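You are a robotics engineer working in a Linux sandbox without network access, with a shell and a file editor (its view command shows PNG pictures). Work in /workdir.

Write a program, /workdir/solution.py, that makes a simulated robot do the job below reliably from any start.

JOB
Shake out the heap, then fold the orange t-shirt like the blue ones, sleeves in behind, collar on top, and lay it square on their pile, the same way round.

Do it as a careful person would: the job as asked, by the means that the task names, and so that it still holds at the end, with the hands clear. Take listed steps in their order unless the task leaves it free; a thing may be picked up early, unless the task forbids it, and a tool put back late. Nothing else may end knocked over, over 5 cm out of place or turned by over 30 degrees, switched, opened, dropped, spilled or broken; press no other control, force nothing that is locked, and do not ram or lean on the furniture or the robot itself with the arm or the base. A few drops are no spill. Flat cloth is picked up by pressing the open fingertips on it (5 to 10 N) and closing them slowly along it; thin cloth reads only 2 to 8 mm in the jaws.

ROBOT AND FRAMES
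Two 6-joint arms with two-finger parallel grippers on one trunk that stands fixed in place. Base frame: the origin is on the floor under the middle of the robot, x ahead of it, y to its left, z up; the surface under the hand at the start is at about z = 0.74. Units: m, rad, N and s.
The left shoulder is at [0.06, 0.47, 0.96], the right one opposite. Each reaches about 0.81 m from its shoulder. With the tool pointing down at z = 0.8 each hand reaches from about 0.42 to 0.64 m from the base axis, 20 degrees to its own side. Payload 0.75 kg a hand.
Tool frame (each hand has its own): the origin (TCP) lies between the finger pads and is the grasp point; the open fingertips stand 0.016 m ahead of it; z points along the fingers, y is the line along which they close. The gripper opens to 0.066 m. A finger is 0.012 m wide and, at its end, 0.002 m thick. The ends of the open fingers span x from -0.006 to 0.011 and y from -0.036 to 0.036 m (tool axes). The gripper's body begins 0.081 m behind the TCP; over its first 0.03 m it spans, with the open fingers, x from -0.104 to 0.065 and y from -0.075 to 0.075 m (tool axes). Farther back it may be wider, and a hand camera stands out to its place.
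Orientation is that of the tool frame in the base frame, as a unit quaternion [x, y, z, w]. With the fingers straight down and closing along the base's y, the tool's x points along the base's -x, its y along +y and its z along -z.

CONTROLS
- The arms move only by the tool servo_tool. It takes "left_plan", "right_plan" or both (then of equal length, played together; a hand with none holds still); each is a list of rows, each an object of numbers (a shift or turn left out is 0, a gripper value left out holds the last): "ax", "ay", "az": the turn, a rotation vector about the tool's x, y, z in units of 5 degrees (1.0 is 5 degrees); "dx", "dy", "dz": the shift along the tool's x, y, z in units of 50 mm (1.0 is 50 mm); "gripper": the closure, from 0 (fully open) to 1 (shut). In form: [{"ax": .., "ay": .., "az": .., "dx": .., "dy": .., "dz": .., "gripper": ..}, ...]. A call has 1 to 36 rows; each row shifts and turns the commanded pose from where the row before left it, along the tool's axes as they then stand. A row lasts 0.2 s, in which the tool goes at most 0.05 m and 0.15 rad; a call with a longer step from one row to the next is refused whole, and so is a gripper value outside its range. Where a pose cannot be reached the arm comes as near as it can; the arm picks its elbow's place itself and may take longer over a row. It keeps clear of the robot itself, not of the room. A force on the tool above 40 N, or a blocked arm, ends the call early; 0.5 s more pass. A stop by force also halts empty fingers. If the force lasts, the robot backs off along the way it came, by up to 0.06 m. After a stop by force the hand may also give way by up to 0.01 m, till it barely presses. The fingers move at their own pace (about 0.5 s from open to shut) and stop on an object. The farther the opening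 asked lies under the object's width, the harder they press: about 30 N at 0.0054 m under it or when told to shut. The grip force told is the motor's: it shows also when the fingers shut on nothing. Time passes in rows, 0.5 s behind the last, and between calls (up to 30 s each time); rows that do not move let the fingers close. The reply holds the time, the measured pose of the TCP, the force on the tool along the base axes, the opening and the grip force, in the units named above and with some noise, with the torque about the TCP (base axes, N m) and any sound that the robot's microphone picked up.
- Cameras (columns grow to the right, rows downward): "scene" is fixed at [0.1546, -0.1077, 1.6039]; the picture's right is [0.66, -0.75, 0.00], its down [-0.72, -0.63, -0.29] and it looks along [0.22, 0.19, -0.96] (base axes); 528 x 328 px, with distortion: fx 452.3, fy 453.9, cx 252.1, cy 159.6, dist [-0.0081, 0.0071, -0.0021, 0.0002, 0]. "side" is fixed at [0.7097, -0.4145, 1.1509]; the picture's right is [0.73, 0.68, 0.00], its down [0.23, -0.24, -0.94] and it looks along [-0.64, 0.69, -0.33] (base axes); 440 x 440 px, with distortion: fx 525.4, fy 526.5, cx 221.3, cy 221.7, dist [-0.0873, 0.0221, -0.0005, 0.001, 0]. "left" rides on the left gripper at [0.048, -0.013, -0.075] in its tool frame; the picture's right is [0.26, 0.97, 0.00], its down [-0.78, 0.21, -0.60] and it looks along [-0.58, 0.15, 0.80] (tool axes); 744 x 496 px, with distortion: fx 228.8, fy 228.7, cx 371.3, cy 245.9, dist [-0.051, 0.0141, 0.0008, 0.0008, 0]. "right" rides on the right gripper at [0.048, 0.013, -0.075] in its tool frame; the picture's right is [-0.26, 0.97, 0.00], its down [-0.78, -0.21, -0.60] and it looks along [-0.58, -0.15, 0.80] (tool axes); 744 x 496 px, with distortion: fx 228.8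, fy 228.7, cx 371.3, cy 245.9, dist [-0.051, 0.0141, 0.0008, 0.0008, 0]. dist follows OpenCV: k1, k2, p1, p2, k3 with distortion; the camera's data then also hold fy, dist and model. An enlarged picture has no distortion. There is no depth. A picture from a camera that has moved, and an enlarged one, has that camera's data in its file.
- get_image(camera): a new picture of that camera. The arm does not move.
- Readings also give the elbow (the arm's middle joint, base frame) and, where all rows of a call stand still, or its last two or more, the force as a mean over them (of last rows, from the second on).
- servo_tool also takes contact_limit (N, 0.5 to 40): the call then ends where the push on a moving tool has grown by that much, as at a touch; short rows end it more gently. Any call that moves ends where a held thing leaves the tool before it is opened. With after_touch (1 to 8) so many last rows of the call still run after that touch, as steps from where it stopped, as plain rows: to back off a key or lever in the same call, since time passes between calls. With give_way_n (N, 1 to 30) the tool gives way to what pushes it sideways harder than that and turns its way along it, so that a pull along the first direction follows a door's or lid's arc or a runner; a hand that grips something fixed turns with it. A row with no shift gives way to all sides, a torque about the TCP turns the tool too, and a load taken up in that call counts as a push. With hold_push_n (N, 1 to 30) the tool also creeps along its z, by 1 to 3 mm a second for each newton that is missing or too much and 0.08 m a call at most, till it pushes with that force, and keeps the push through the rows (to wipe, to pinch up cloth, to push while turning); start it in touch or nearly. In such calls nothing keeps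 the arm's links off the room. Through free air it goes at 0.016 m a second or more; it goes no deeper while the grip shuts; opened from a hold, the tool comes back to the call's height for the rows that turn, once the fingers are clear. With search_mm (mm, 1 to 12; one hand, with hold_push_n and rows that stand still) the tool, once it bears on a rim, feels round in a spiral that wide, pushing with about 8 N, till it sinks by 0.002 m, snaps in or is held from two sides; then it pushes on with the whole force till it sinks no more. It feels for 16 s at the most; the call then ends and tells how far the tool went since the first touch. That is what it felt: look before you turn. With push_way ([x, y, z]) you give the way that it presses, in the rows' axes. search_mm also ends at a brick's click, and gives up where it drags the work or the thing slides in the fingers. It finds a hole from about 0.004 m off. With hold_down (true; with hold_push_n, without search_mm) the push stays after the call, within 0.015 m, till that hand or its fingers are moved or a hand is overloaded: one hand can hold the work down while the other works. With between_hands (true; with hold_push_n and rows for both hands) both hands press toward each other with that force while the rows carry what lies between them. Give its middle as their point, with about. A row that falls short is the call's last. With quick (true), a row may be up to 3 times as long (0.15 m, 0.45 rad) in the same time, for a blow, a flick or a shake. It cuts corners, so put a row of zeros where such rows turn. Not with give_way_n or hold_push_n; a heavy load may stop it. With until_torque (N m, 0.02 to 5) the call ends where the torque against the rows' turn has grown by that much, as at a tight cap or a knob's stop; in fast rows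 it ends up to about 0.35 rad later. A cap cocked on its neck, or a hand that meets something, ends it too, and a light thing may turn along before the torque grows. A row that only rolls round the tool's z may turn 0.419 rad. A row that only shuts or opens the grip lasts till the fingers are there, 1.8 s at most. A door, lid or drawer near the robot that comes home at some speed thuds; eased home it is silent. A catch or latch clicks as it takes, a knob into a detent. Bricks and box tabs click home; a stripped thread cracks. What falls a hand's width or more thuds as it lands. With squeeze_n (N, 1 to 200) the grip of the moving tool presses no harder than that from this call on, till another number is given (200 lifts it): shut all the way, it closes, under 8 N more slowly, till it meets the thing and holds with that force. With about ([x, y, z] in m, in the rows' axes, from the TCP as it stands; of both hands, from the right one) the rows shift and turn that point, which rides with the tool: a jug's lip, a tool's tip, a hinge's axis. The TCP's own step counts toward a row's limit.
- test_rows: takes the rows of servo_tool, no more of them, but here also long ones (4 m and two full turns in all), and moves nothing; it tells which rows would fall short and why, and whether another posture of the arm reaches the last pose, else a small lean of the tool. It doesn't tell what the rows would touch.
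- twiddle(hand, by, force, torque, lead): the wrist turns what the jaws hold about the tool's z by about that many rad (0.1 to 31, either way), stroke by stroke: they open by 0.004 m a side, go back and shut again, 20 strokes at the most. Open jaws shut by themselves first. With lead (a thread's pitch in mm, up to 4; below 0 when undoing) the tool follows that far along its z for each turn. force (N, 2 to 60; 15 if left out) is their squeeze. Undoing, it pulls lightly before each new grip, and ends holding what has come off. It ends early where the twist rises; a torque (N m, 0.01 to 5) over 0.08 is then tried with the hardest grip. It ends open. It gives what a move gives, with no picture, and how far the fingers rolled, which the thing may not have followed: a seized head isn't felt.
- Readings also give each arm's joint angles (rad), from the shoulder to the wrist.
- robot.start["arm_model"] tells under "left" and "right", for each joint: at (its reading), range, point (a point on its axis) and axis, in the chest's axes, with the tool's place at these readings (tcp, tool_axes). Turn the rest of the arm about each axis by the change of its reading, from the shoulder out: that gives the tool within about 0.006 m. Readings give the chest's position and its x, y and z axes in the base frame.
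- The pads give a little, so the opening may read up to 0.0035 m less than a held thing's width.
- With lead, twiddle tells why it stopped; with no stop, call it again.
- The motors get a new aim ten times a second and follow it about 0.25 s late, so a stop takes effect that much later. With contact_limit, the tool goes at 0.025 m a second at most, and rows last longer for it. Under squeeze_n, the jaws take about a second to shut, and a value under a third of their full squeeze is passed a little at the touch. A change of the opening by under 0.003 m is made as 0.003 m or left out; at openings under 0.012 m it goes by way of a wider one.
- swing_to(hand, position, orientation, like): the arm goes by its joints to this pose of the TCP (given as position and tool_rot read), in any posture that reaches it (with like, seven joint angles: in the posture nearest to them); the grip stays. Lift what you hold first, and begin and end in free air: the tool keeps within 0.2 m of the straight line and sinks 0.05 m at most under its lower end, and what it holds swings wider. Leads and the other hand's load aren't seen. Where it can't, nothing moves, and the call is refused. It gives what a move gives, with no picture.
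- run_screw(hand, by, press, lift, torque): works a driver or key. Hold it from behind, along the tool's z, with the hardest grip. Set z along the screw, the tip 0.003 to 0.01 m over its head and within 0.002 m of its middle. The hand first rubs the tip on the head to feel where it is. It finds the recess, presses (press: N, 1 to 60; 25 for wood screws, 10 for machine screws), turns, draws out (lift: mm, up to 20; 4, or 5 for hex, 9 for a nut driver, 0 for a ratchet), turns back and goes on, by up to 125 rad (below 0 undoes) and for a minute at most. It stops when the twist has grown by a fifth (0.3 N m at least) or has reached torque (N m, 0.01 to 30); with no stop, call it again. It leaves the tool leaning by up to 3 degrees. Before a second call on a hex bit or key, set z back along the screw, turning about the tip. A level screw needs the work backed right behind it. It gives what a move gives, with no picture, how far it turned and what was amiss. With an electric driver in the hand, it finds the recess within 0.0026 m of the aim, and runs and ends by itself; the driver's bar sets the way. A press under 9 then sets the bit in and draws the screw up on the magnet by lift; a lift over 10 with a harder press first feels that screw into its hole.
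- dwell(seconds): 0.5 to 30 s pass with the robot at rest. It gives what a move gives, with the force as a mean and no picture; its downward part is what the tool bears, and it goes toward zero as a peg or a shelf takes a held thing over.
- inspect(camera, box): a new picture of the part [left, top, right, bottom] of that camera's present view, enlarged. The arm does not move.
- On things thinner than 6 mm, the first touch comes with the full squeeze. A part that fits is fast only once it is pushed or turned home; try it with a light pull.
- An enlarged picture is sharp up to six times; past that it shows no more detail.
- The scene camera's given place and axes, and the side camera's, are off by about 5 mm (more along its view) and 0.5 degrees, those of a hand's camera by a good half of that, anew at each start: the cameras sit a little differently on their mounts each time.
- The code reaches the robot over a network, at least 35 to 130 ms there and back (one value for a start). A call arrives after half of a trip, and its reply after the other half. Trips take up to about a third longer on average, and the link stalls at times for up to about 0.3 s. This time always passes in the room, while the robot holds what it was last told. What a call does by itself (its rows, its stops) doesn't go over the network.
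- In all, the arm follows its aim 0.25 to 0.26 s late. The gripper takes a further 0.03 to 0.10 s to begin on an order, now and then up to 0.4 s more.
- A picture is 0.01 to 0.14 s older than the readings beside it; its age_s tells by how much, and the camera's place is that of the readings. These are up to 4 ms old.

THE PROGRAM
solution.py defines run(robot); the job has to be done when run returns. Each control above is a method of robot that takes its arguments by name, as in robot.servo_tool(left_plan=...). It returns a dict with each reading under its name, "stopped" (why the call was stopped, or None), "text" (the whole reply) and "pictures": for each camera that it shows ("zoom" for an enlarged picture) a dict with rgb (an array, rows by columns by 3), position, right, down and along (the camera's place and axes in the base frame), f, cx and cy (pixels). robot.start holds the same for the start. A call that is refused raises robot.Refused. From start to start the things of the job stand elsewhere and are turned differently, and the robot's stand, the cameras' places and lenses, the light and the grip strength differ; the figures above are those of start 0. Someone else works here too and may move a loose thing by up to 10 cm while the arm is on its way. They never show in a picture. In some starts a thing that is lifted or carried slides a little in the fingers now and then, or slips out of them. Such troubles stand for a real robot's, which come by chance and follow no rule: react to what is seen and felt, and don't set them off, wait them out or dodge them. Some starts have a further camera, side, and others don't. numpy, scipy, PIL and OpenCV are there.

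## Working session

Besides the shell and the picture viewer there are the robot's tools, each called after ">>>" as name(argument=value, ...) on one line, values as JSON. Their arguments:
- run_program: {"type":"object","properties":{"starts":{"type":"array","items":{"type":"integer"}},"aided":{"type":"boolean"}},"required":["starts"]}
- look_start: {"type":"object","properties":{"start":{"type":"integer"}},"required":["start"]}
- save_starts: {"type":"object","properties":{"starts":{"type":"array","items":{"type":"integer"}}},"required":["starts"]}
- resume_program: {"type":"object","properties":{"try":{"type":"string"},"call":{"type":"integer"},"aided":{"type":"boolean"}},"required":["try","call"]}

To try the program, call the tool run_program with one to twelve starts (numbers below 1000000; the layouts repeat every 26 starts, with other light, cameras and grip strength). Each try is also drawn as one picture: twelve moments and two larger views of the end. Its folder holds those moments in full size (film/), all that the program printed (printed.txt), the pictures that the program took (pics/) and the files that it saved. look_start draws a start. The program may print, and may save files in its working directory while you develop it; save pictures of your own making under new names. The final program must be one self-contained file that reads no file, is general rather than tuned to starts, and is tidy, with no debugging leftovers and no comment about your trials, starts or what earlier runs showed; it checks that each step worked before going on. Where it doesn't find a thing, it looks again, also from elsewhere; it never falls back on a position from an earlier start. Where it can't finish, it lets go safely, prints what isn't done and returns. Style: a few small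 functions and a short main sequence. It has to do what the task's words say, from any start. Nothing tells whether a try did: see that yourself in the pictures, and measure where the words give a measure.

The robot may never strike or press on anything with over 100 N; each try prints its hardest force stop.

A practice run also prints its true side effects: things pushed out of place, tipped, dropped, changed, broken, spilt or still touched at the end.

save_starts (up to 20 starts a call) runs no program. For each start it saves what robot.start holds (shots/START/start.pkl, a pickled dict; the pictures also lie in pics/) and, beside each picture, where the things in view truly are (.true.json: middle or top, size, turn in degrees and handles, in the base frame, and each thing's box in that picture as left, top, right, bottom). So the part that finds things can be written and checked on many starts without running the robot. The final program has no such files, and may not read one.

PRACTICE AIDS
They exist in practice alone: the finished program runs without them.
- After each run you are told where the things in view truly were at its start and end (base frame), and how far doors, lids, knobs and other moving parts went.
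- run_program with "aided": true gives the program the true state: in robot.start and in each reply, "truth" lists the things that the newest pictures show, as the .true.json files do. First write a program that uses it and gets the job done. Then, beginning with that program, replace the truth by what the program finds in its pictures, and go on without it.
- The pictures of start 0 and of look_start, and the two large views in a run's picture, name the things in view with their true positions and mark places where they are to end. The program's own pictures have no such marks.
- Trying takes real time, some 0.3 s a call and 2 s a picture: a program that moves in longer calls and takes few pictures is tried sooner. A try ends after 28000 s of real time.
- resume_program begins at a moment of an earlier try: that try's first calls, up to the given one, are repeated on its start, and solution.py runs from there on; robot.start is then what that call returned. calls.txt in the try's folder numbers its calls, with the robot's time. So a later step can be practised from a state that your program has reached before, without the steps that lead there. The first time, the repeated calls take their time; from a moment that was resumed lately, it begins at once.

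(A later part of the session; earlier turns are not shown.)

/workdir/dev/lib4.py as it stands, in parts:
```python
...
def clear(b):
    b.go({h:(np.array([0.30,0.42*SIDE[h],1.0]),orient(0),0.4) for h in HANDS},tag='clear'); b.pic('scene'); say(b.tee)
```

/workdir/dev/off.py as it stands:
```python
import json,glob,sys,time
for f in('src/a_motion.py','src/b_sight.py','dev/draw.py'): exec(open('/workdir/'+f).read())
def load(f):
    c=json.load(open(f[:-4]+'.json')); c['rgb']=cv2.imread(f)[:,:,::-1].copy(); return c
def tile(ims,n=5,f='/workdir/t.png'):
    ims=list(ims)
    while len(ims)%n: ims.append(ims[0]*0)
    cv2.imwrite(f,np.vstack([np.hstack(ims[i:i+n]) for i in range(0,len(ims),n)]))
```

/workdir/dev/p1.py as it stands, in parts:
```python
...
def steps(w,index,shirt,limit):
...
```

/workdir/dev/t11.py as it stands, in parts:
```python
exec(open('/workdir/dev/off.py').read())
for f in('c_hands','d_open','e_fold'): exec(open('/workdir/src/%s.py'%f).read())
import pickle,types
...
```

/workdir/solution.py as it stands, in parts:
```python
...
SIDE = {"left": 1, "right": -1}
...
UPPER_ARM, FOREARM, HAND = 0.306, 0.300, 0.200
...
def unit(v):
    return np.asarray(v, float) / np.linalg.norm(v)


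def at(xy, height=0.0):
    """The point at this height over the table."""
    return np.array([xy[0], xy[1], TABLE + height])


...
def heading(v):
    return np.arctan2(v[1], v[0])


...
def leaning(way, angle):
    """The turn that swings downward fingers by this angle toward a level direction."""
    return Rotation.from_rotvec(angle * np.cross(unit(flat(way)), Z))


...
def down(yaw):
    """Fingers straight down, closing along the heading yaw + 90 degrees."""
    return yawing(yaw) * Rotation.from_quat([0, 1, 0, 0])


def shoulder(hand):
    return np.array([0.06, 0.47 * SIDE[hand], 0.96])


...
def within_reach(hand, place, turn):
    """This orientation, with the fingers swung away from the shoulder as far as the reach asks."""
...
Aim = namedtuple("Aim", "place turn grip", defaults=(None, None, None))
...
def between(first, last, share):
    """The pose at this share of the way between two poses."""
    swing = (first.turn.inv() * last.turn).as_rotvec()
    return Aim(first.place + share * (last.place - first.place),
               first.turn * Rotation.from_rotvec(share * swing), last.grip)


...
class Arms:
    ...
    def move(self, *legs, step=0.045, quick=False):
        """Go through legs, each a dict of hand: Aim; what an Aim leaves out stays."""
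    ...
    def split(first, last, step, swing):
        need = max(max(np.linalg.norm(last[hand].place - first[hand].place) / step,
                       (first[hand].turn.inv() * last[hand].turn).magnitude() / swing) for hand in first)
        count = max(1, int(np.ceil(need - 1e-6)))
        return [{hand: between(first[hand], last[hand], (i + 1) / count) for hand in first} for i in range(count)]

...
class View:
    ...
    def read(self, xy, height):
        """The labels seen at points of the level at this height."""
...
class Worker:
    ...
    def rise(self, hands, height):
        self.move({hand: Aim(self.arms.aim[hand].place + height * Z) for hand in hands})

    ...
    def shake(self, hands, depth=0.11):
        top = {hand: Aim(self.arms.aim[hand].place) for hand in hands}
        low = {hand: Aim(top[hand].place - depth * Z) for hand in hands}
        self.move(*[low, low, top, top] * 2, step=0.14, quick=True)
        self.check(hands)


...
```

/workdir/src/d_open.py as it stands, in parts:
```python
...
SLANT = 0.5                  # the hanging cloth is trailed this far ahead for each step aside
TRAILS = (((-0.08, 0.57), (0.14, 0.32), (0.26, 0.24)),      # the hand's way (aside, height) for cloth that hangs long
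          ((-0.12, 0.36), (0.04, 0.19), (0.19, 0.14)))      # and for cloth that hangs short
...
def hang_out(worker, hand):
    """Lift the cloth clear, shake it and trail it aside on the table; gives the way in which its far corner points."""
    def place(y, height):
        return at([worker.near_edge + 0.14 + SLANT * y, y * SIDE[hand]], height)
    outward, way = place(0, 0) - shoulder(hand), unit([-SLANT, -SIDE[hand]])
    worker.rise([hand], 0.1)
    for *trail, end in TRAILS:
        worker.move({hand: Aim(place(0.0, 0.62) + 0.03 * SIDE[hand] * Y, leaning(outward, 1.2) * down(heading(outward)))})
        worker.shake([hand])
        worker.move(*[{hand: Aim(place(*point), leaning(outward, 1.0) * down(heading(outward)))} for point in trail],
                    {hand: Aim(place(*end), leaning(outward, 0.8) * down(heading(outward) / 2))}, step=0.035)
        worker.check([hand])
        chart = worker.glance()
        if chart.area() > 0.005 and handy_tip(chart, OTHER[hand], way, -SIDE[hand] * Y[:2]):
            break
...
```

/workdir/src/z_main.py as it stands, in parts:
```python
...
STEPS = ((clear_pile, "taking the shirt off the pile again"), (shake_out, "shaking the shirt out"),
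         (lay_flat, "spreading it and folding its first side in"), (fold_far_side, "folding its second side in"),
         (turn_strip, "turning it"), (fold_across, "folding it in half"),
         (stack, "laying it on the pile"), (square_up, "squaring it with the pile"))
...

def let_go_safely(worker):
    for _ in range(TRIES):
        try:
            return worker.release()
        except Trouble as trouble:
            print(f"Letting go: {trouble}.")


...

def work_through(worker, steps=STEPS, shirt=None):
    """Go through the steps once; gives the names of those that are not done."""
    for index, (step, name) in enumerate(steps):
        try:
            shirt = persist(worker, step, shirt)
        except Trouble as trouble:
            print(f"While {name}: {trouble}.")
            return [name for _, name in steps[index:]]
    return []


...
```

View /workdir/t.png

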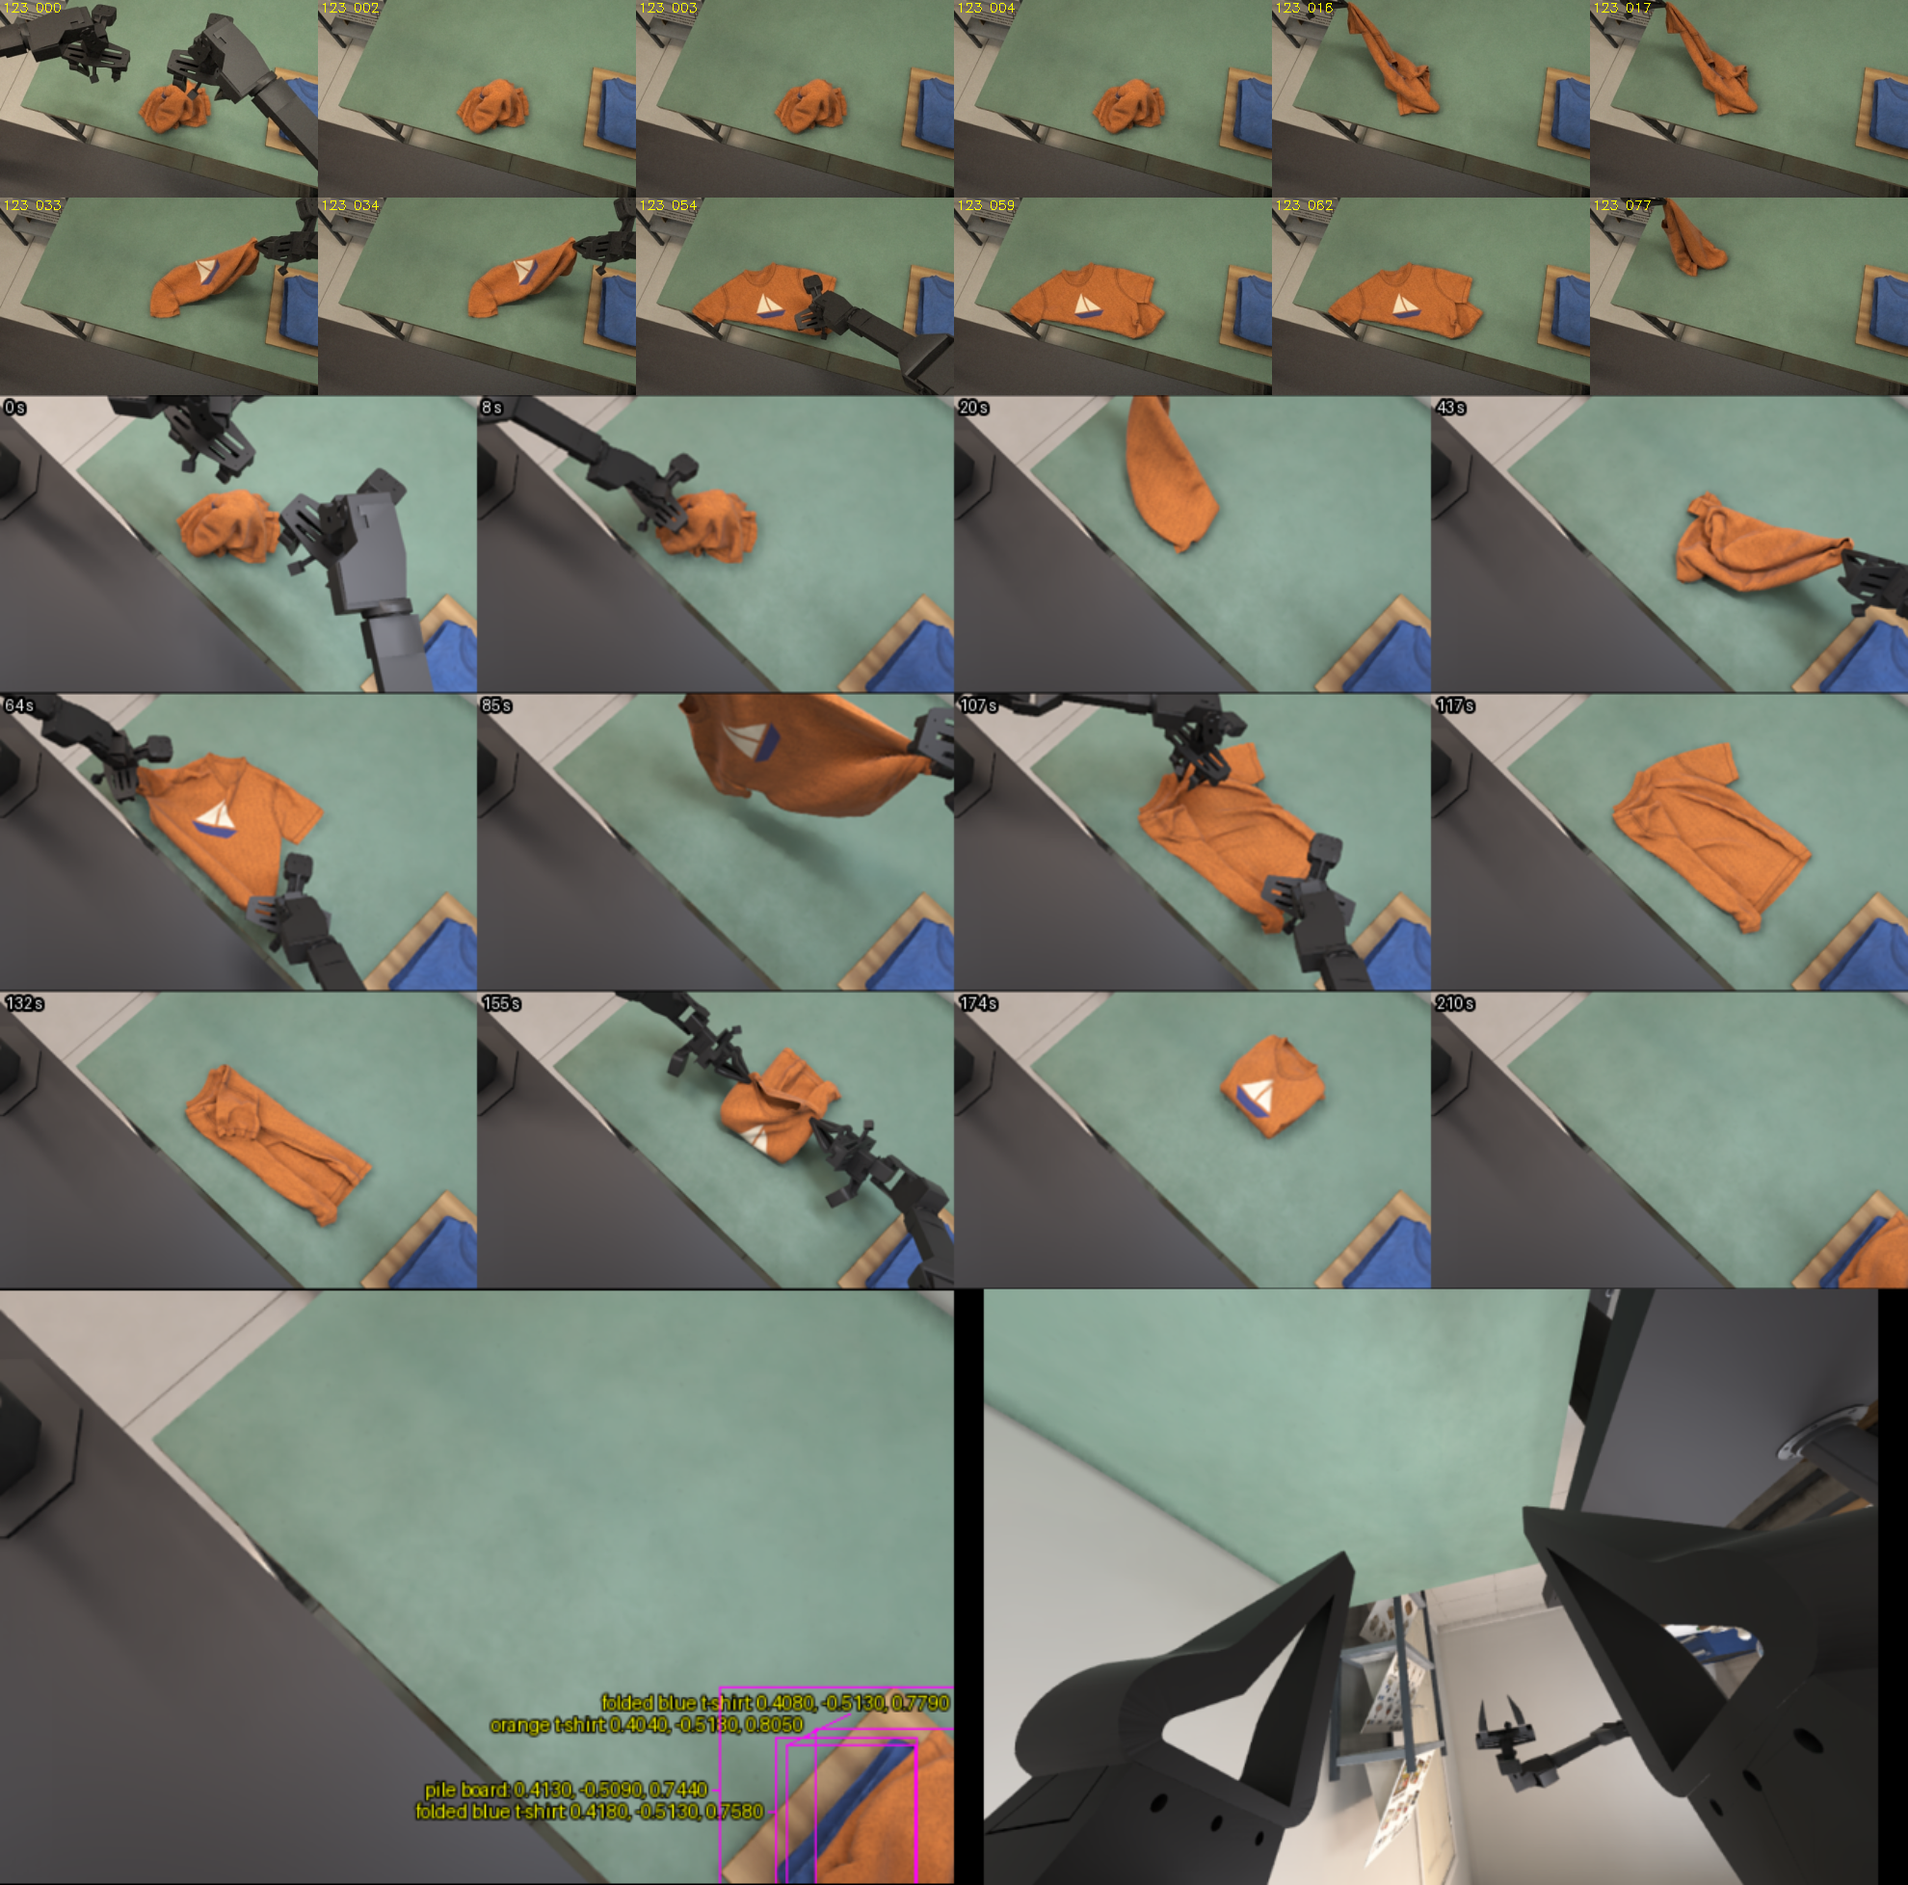

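```bash
cd /workdir; python3 - <<'E'
def sub(p,a,b):
    s=open(p).read(); assert s.count(a)==1,(p,a,s.count(a)); open(p,'w').write(s.replace(a,b))
sub('src/d_open.py','''    def place(y, height):
        return at([worker.near_edge + 0.14 + SLANT * y, y * SIDE[hand]], height)
    outward, way = place(0, 0) - shoulder(hand), unit([-SLANT, -SIDE[hand]])
    worker.rise([hand], 0.1)
    for *trail, end in TRAILS:
        worker.move({hand: Aim(place(0.0, 0.62) + 0.03 * SIDE[hand] * Y, leaning(outward, 1.2) * down(heading(outward)))})
        worker.shake([hand])
        worker.move(*[{hand: Aim(place(*point), leaning(outward, 1.0) * down(heading(outward)))} for point in trail],
                    {hand: Aim(place(*end), leaning(outward, 0.8) * down(heading(outward) / 2))}, step=0.035)
''','''    def place(y, height):
        return at([worker.near_edge + 0.14 + SLANT * y, y * SIDE[hand]], height)

    def leg(y, height, yaw):
        return {hand: Aim(place(y, height), leaning(outward, min(1.0, 0.2 + 2.5 * height)) * down(yaw))}
    outward, way = place(0, 0) - shoulder(hand), unit([-SLANT, -SIDE[hand]])
    worker.rise([hand], 0.1)
    for *trail, end in TRAILS:
        worker.move({hand: Aim(place(0.0, 0.62) + 0.03 * SIDE[hand] * Y, leaning(outward, 1.2) * down(heading(outward)))})
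        worker.shake([hand])
        worker.move(*[leg(*point, heading(outward)) for point in trail], leg(*end, heading(outward) / 2), step=0.035)
''')
sub('src/z_main.py','''def work_through(worker, steps=STEPS, shirt=None):
    """Go through the steps once; gives the names of those that are not done."""
    for index, (step, name) in enumerate(steps):''','''def work_through(worker):
    """Go through the steps once; gives the names of those that are not done."""
    shirt = None
    for index, (step, name) in enumerate(STEPS):''')
sub('src/z_main.py','for _, name in steps[index:]]','for _, name in STEPS[index:]]')
sub('src/z_main.py','''def let_go_safely(worker):
''','''def let_go_safely(worker):
    """Put down what the hands hold and take them clear."""
''')
exec(open('/workdir/dev/off.py').read())
for f in('c_hands','d_open'): exec(open('/workdir/src/%s.py'%f).read())
for near in(.195,.245,.295):
    hand='left'
    place=lambda y,h:at([near+0.14+SLANT*y,y*SIDE[hand]],h); o=place(0,0)-shoulder(hand)
    for name,f in(('old',lambda h,end:0.8 if end else 1.0),('new',lambda h,end:min(1,0.2+2.5*h))):
      for T in TRAILS:
        A=[Aim(place(*p),leaning(o,f(p[1],i==2))*down(heading(o)/(1+(i==2)))) for i,p in enumerate(T)]
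        out=[]
        for a,b in zip(A,A[1:]):
          for k in(0,.25,.5,.75,1):
            m=between(a,b,k); t=within_reach(hand,m.place,m.turn); w=m.place-HAND*t.apply(Z)-shoulder(hand); sp=np.linalg.norm(w)
            out.append(round(float(1.419-np.arctan2(np.hypot(*w[:2]),w[2])+np.arccos((UPPER_ARM**2+sp*sp-FOREARM**2)/(2*UPPER_ARM*sp))),2))
        print(near,name,out)
E
./mkfinal; python3 - <<'E'
import ast,builtins,re
src=open('/workdir/solution.py').read(); tree=ast.parse(src)
loads={n.id for n in ast.walk(tree) if isinstance(n,ast.Name) and isinstance(n.ctx,ast.Load)}|{n.attr for n in ast.walk(tree) if isinstance(n,ast.Attribute) and isinstance(n.ctx,ast.Load)}
names={n.id for n in ast.walk(tree) if isinstance(n,ast.Name) and isinstance(n.ctx,ast.Load)}
defs={n.id for n in ast.walk(tree) if isinstance(n,ast.Name) and isinstance(n.ctx,ast.Store)}|{n.name for n in ast.walk(tree) if isinstance(n,(ast.FunctionDef,ast.ClassDef))}|{a.arg for n in ast.walk(tree) if isinstance(n,ast.arguments) for a in n.args+n.kwonlyargs+[x for x in(n.vararg,n.kwarg) if x]}
print('undefined',names-defs-set(dir(builtins))); print('unused',defs-loads)
for f in ast.walk(tree):
    if isinstance(f,ast.FunctionDef):
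        st={n.id for n in ast.walk(f) if isinstance(n,ast.Name) and isinstance(n.ctx,ast.Store)}|{a.arg for a in f.args.args}
        ld={n.id for n in ast.walk(f) if isinstance(n,ast.Name) and isinstance(n.ctx,ast.Load)}
        if st-ld-{'_','self'}: print(f.name,st-ld)
import symtable
def walk(t,top):
    for s in t.get_symbols():
        if s.is_global() and s.is_referenced() and s.get_name() not in top and not hasattr(builtins,s.get_name()): print('GLOBAL?',t.get_name(),s.get_name())
    for c in t.get_children(): walk(c,top)
T=symtable.symtable(src,'s','exec'); walk(T,{s.get_name() for s in T.get_symbols() if s.is_assigned() or s.is_imported()})
print([ (i+1,len(l)) for i,l in enumerate(src.split('\n')) if len(l)>132]); print(re.findall(r'open\(|import .*|#dev',src))
E
```

```text
0.195 old [0.85, 1.04, 1.22, 1.3, 1.31, 1.31, 1.29, 1.26, 1.22, 1.17]
0.195 old [0.86, 0.95, 1.0, 1.01, 0.98, 0.98, 1.0, 1.01, 1.0, 0.98]
0.195 new [0.85, 1.04, 1.22, 1.3, 1.31, 1.31, 1.29, 1.26, 1.22, 1.17]
0.195 new [0.86, 0.92, 0.96, 0.97, 0.96, 0.96, 0.98, 0.99, 0.99, 0.97]
0.245 old [0.83, 0.92, 1.12, 1.19, 1.19, 1.19, 1.17, 1.14, 1.1, 1.04]
0.245 old [0.78, 0.88, 0.92, 0.93, 0.91, 0.91, 0.92, 0.92, 0.91, 0.89]
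0.245 new [0.83, 0.92, 1.12, 1.19, 1.19, 1.19, 1.17, 1.14, 1.1, 1.04]
0.245 new [0.78, 0.85, 0.89, 0.89, 0.87, 0.87, 0.89, 0.89, 0.88, 0.86]
0.295 old [0.78, 0.78, 1.0, 1.08, 1.07, 1.07, 1.05, 1.02, 0.97, 0.92]
0.295 old [0.68, 0.79, 0.84, 0.85, 0.82, 0.82, 0.83, 0.83, 0.81, 0.78]
0.295 new [0.78, 0.78, 1.0, 1.08, 1.07, 1.07, 1.05, 1.02, 0.97, 0.92]
0.295 new [0.68, 0.76, 0.79, 0.8, 0.78, 0.78, 0.79, 0.79, 0.77, 0.75]
1354 solution.py
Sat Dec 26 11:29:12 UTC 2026
undefined {'namedtuple', 'map_coordinates', 'trouble', 'copy', 'refusal', 'np', 'cv2', 'least_squares', 'Rotation'}
unused {'_', 'run'}
[(705, 134), (1209, 135), (1297, 134)]
['import copy', 'import namedtuple', 'import cv2', 'import numpy as np', 'import map_coordinates', 'import least_squares', 'import Rotation']
```

```bash
cd /workdir && wc -l solution.py && python -c "import ast;ast.parse(open('solution.py').read())" && grep -n "#dev\|open(" solution.py | head
```

```text
1354 solution.py
```

>>> run_program(starts=[121])

```text
start 121: the program ran to its end; ended at 3 s after 4 calls; force stops 0; side effects: none; picture: runs/070_start121/film.png
truly, at the start (base frame, m): orange t-shirt middle [0.311, 0.175, 0.774], its own corners (two of the hem, then the upper outer ends) [[0.263, 0.125, 0.742], [0.303, 0.165, 0.741], [0.398, 0.128, 0.741], [0.211, 0.19, 0.745]], the middle of its top edge [0.38, 0.236, 0.742], 21% lying open
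truly, at the end (base frame, m): orange t-shirt middle [0.311, 0.175, 0.774], its own corners (two of the hem, then the upper outer ends) [[0.263, 0.125, 0.742], [0.303, 0.165, 0.741], [0.398, 0.128, 0.741], [0.211, 0.19, 0.745]], the middle of its top edge [0.38, 0.236, 0.742], 21% lying open
Not done: the table leaves no room to spread the shirt within reach of both hands.
```

>>> run_program(starts=[127,128,129,130,131,132,133,134,135,136])

```text
start 127: the program ran to its end; ended at 758 s after 525 calls; force stops 1, the hardest at 40 N; side effects: none; picture: runs/071_start127/film.png
truly, at the start (base frame, m): orange t-shirt middle [0.32, -0.081, 0.774], its own corners (two of the hem, then the upper outer ends) [[0.251, -0.089, 0.742], [0.307, -0.083, 0.741], [0.359, -0.171, 0.741], [0.252, -0.006, 0.745]], the middle of its top edge [0.412, -0.076, 0.742], 21% lying open; folded blue t-shirt middle [0.416, -0.509, 0.779], turned -87.0 degrees; folded blue t-shirt middle [0.427, -0.504, 0.758], turned -90.0 degrees; pile board middle [0.421, -0.504, 0.744], turned -89.0 degrees
truly, at the end (base frame, m): orange t-shirt middle [0.328, 0.038, 0.746], its own corners (two of the hem, then the upper outer ends) [[0.255, 0.283, 0.751], [0.409, 0.067, 0.742], [0.243, -0.217, 0.742], [0.495, 0.181, 0.749]], the middle of its top edge [0.448, -0.074, 0.742], 66% lying open; folded blue t-shirt middle [0.416, -0.509, 0.779], turned -87.0 degrees; folded blue t-shirt middle [0.427, -0.504, 0.758], turned -90.0 degrees; pile board middle [0.421, -0.504, 0.744], turned -89.0 degrees
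While folding its second side in: the right hand holds no cloth.
While folding its second side in: the shirt is not where it should be.
While spreading it and folding its first side in: the shirt has not fallen open.
While spreading it and folding its first side in: the shirt has not fallen open.
While spreading it and folding its first side in: the shirt has not fallen open.
While spreading it and folding its first side in: the shirt has not fallen open.
While spreading it and folding its first side in: the shirt has not fallen open.
While spreading it and folding its first side in: the shirt has not fallen open.
Not done: spreading it and folding its first side in; folding its second side in; turning it; folding it in half; laying it on the pile; squaring it with the pile.

start 128: the program ran to its end; ended at 225 s after 173 calls; force stops 0; side effects: none; picture: runs/071_start128/film.png
truly, at the start (base frame, m): orange t-shirt middle [0.424, 0.057, 0.774], its own corners (two of the hem, then the upper outer ends) [[0.355, 0.051, 0.742], [0.411, 0.055, 0.741], [0.46, -0.034, 0.741], [0.358, 0.133, 0.745]], the middle of its top edge [0.516, 0.059, 0.742], 21% lying open; folded blue t-shirt middle [0.513, -0.507, 0.779], turned -89.0 degrees; folded blue t-shirt middle [0.523, -0.503, 0.758], turned -91.0 degrees; pile board middle [0.518, -0.503, 0.744], turned -90.0 degrees
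truly, at the end (base frame, m): orange t-shirt middle [0.503, -0.506, 0.804], its own corners (two of the hem, then the upper outer ends) [[0.613, -0.484, 0.798], [0.594, -0.521, 0.795], [0.532, -0.52, 0.814], [0.473, -0.517, 0.813]], the middle of its top edge [0.612, -0.476, 0.804], 25% lying open; folded blue t-shirt middle [0.513, -0.507, 0.779], turned -89.0 degrees; folded blue t-shirt middle [0.523, -0.503, 0.758], turned -91.0 degrees; pile board middle [0.518, -0.503, 0.744], turned -90.0 degrees
The shirt lies folded on the pile.

start 129: the program ran to its end; ended at 209 s after 164 calls; force stops 0; side effects: none; picture: runs/071_start129/film.png
truly, at the start (base frame, m): orange t-shirt middle [0.371, 0.102, 0.774], its own corners (two of the hem, then the upper outer ends) [[0.301, 0.102, 0.742], [0.358, 0.101, 0.741], [0.399, 0.009, 0.741], [0.311, 0.184, 0.745]], the middle of its top edge [0.463, 0.097, 0.742], 21% lying open
truly, at the end (base frame, m): orange t-shirt middle [0.443, -0.46, 0.802], its own corners (two of the hem, then the upper outer ends) [[0.532, -0.412, 0.801], [0.535, -0.492, 0.795], [0.478, -0.426, 0.812], [0.428, -0.464, 0.797]], the middle of its top edge [0.552, -0.453, 0.793], 27% lying open; folded blue t-shirt middle [0.451, -0.461, 0.779], turned -89.0 degrees; folded blue t-shirt middle [0.461, -0.457, 0.758], turned -92.0 degrees; pile board middle [0.456, -0.456, 0.744], turned -90.0 degrees
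The shirt lies folded on the pile.

start 130: the program ran to its end; ended at 396 s after 281 calls; force stops 0; side effects: none; picture: runs/071_start130/film.png
truly, at the start (base frame, m): orange t-shirt middle [0.346, -0.042, 0.774], its own corners (two of the hem, then the upper outer ends) [[0.277, -0.037, 0.742], [0.333, -0.042, 0.741], [0.367, -0.138, 0.741], [0.293, 0.044, 0.745]], the middle of its top edge [0.437, -0.055, 0.742], 21% lying open; folded blue t-shirt middle [0.413, -0.508, 0.779], turned -89.0 degrees; folded blue t-shirt middle [0.423, -0.504, 0.758], turned -91.0 degrees
truly, at the end (base frame, m): orange t-shirt middle [0.414, -0.516, 0.804], its own corners (two of the hem, then the upper outer ends) [[0.504, -0.499, 0.795], [0.49, -0.565, 0.796], [0.395, -0.562, 0.801], [0.386, -0.495, 0.805]], the middle of its top edge [0.531, -0.508, 0.788], 27% lying open; folded blue t-shirt middle [0.413, -0.508, 0.779], turned -89.0 degrees; folded blue t-shirt middle [0.423, -0.504, 0.758], turned -91.0 degrees; pile board middle [0.418, -0.503, 0.744], turned -90.0 degrees
While folding its second side in: the right hand holds no cloth.
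The shirt lies folded on the pile.

start 131: the program ran to its end; ended at 207 s after 155 calls; force stops 0; side effects: none; picture: runs/071_start131/film.png
truly, at the start (base frame, m): orange t-shirt middle [0.393, 0.084, 0.774], its own corners (two of the hem, then the upper outer ends) [[0.323, 0.085, 0.742], [0.38, 0.084, 0.741], [0.42, -0.01, 0.741], [0.334, 0.167, 0.745]], the middle of its top edge [0.485, 0.078, 0.742], 21% lying open; folded blue t-shirt middle [0.468, -0.458, 0.779], turned -91.0 degrees
truly, at the end (base frame, m): orange t-shirt middle [0.455, -0.452, 0.802], its own corners (two of the hem, then the upper outer ends) [[0.541, -0.427, 0.8], [0.537, -0.469, 0.797], [0.488, -0.426, 0.819], [0.441, -0.451, 0.797]], the middle of its top edge [0.567, -0.451, 0.791], 27% lying open; folded blue t-shirt middle [0.468, -0.458, 0.779], turned -91.0 degrees; folded blue t-shirt middle [0.478, -0.456, 0.758], turned -93.0 degrees; pile board middle [0.473, -0.453, 0.744], turned -92.0 degrees
The shirt lies folded on the pile.

start 132: the program ran to its end; ended at 224 s after 171 calls; force stops 1, the hardest at 40 N; side effects: none; picture: runs/071_start132/film.png
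truly, at the start (base frame, m): orange t-shirt middle [0.333, -0.143, 0.774], its own corners (two of the hem, then the upper outer ends) [[0.263, -0.142, 0.742], [0.32, -0.143, 0.741], [0.36, -0.237, 0.741], [0.274, -0.061, 0.745]], the middle of its top edge [0.425, -0.149, 0.742], 21% lying open; folded blue t-shirt middle [0.415, -0.613, 0.779], turned -89.0 degrees
truly, at the end (base frame, m): orange t-shirt middle [0.408, -0.608, 0.802], its own corners (two of the hem, then the upper outer ends) [[0.49, -0.574, 0.799], [0.486, -0.627, 0.795], [0.451, -0.589, 0.809], [0.377, -0.563, 0.806]], the middle of its top edge [0.521, -0.623, 0.791], 28% lying open; folded blue t-shirt middle [0.415, -0.615, 0.779], turned -89.0 degrees
The shirt lies folded on the pile.

start 133: the program ran to its end; ended at 205 s after 153 calls; force stops 0; side effects: none; picture: runs/071_start133/film.png
truly, at the start (base frame, m): orange t-shirt middle [0.34, 0.111, 0.774], its own corners (two of the hem, then the upper outer ends) [[0.271, 0.116, 0.742], [0.327, 0.111, 0.741], [0.36, 0.015, 0.741], [0.287, 0.197, 0.745]], the middle of its top edge [0.431, 0.098, 0.742], 21% lying open
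truly, at the end (base frame, m): orange t-shirt middle [0.4, -0.413, 0.804], its own corners (two of the hem, then the upper outer ends) [[0.488, -0.388, 0.799], [0.487, -0.437, 0.796], [0.386, -0.448, 0.795], [0.366, -0.395, 0.806]], the middle of its top edge [0.52, -0.407, 0.791], 28% lying open; folded blue t-shirt middle [0.413, -0.408, 0.779], turned -89.0 degrees; folded blue t-shirt middle [0.423, -0.404, 0.758], turned -91.0 degrees; pile board middle [0.418, -0.403, 0.744], turned -90.0 degrees
The shirt lies folded on the pile.

start 134: the program ran to its end; ended at 342 s after 249 calls; force stops 0; side effects: none; picture: runs/071_start134/film.png
truly, at the start (base frame, m): orange t-shirt middle [0.39, -0.004, 0.774], its own corners (two of the hem, then the upper outer ends) [[0.321, -0.012, 0.742], [0.377, -0.006, 0.741], [0.429, -0.094, 0.741], [0.321, 0.07, 0.745]], the middle of its top edge [0.482, 0.001, 0.742], 21% lying open
truly, at the end (base frame, m): orange t-shirt middle [0.443, -0.467, 0.803], its own corners (two of the hem, then the upper outer ends) [[0.52, -0.436, 0.798], [0.508, -0.51, 0.795], [0.503, -0.45, 0.815], [0.417, -0.486, 0.797]], the middle of its top edge [0.569, -0.437, 0.791], 28% lying open; folded blue t-shirt middle [0.462, -0.46, 0.779], turned -88.0 degrees; folded blue t-shirt middle [0.473, -0.455, 0.758], turned -91.0 degrees; pile board middle [0.468, -0.455, 0.744], turned -90.0 degrees
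While folding its second side in: the near side is not folded straight.
While spreading it and folding its first side in: the shirt has not fallen open.
The shirt lies folded on the pile.

start 135: the program ran to its end; ended at 218 s after 169 calls; force stops 0; side effects: none; picture: runs/071_start135/film.png
truly, at the start (base frame, m): orange t-shirt middle [0.333, 0.059, 0.774], its own corners (two of the hem, then the upper outer ends) [[0.265, 0.071, 0.742], [0.32, 0.061, 0.741], [0.345, -0.038, 0.741], [0.288, 0.15, 0.745]], the middle of its top edge [0.423, 0.039, 0.742], 21% lying open; folded blue t-shirt middle [0.414, -0.415, 0.779], turned -89.0 degrees; folded blue t-shirt middle [0.424, -0.411, 0.758], turned -92.0 degrees; pile board middle [0.419, -0.411, 0.744], turned -90.0 degrees
truly, at the end (base frame, m): orange t-shirt middle [0.404, -0.42, 0.802], its own corners (two of the hem, then the upper outer ends) [[0.473, -0.39, 0.797], [0.483, -0.426, 0.805], [0.461, -0.405, 0.798], [0.401, -0.388, 0.798]], the middle of its top edge [0.516, -0.417, 0.791], 29% lying open; folded blue t-shirt middle [0.411, -0.417, 0.779], turned -89.0 degrees; folded blue t-shirt middle [0.424, -0.412, 0.758], turned -92.0 degrees; pile board middle [0.419, -0.411, 0.744], turned -90.0 degrees
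The shirt lies folded on the pile.

start 136: the program ran to its end; ended at 236 s after 166 calls; force stops 0; side effects: none; picture: runs/071_start136/film.png
truly, at the start (base frame, m): orange t-shirt middle [0.389, -0.019, 0.774], its own corners (two of the hem, then the upper outer ends) [[0.321, -0.008, 0.742], [0.376, -0.017, 0.741], [0.402, -0.116, 0.741], [0.344, 0.072, 0.745]], the middle of its top edge [0.479, -0.039, 0.742], 21% lying open; folded blue t-shirt middle [0.463, -0.458, 0.779], turned -89.0 degrees
truly, at the end (base frame, m): orange t-shirt middle [0.45, -0.463, 0.804], its own corners (two of the hem, then the upper outer ends) [[0.555, -0.438, 0.802], [0.538, -0.484, 0.796], [0.436, -0.481, 0.794], [0.413, -0.46, 0.797]], the middle of its top edge [0.564, -0.432, 0.803], 27% lying open; folded blue t-shirt middle [0.464, -0.455, 0.779], turned -89.0 degrees; folded blue t-shirt middle [0.474, -0.451, 0.758], turned -91.0 degrees; pile board middle [0.469, -0.45, 0.744], turned -90.0 degrees
The shirt lies folded on the pile.
```

```bash
cd /workdir && ls runs/071_start128 runs/071_start128/film && ls runs/071_start128/pics | tail -12 && cat dev/off.py | head -60 && cat sc
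```

```text
runs/071_start128:
calls.txt
film
film.png
pics
printed.txt
solution.py

runs/071_start128/film:
00_0s.png
01_8s.png
02_28s.png
03_44s.png
04_65s.png
05_88s.png
06_106s.png
07_126s.png
08_142s.png
09_159s.png
10_187s.png
11_225s.png
158_right.json
158_right.png
167_right.json
167_right.png
171_right.json
171_right.png
182_right.json
182_right.png
185_right.json
185_right.png
195_right.json
195_right.png
import json,glob,sys,time
for f in('src/a_motion.py','src/b_sight.py','dev/draw.py'): exec(open('/workdir/'+f).read())
def load(f):
    c=json.load(open(f[:-4]+'.json')); c['rgb']=cv2.imread(f)[:,:,::-1].copy(); return c
def tile(ims,n=5,f='/workdir/t.png'):
    ims=list(ims)
    while len(ims)%n: ims.append(ims[0]*0)
    cv2.imwrite(f,np.vstack([np.hstack(ims[i:i+n]) for i in range(0,len(ims),n)]))
#!/usr/bin/env python3
# sc RUN starts [first] [n] [W] : scene pictures
import sys,glob,cv2,numpy as np
run=sys.argv[1]; a=int(sys.argv[3]) if len(sys.argv)>3 else 0; n=int(sys.argv[4]) if len(sys.argv)>4 else 6; W=int(sys.argv[5]) if len(sys.argv)>5 else 330; rows=[]
for s in sys.argv[2].split(','):
    d=f'/workdir/runs/{run}_start{s}'; ims=[]
    for f in sorted(glob.glob(d+'/pics/*scene.png'))[a:a+n]:
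        im=cv2.imread(f); im=cv2.resize(im,(W,int(W*328/528)),interpolation=cv2.INTER_AREA); cv2.putText(im,s+' '+f.split('/')[-1][:3],(2,12),0,.45,(0,255,255)); ims.append(im)
    if ims: rows.append(np.hstack(ims))
W=max(r.shape[1] for r in rows)
cv2.imwrite('/workdir/t.png',np.vstack([np.pad(r,((0,0),(0,W-r.shape[1]),(0,0))) for r in rows]))
```

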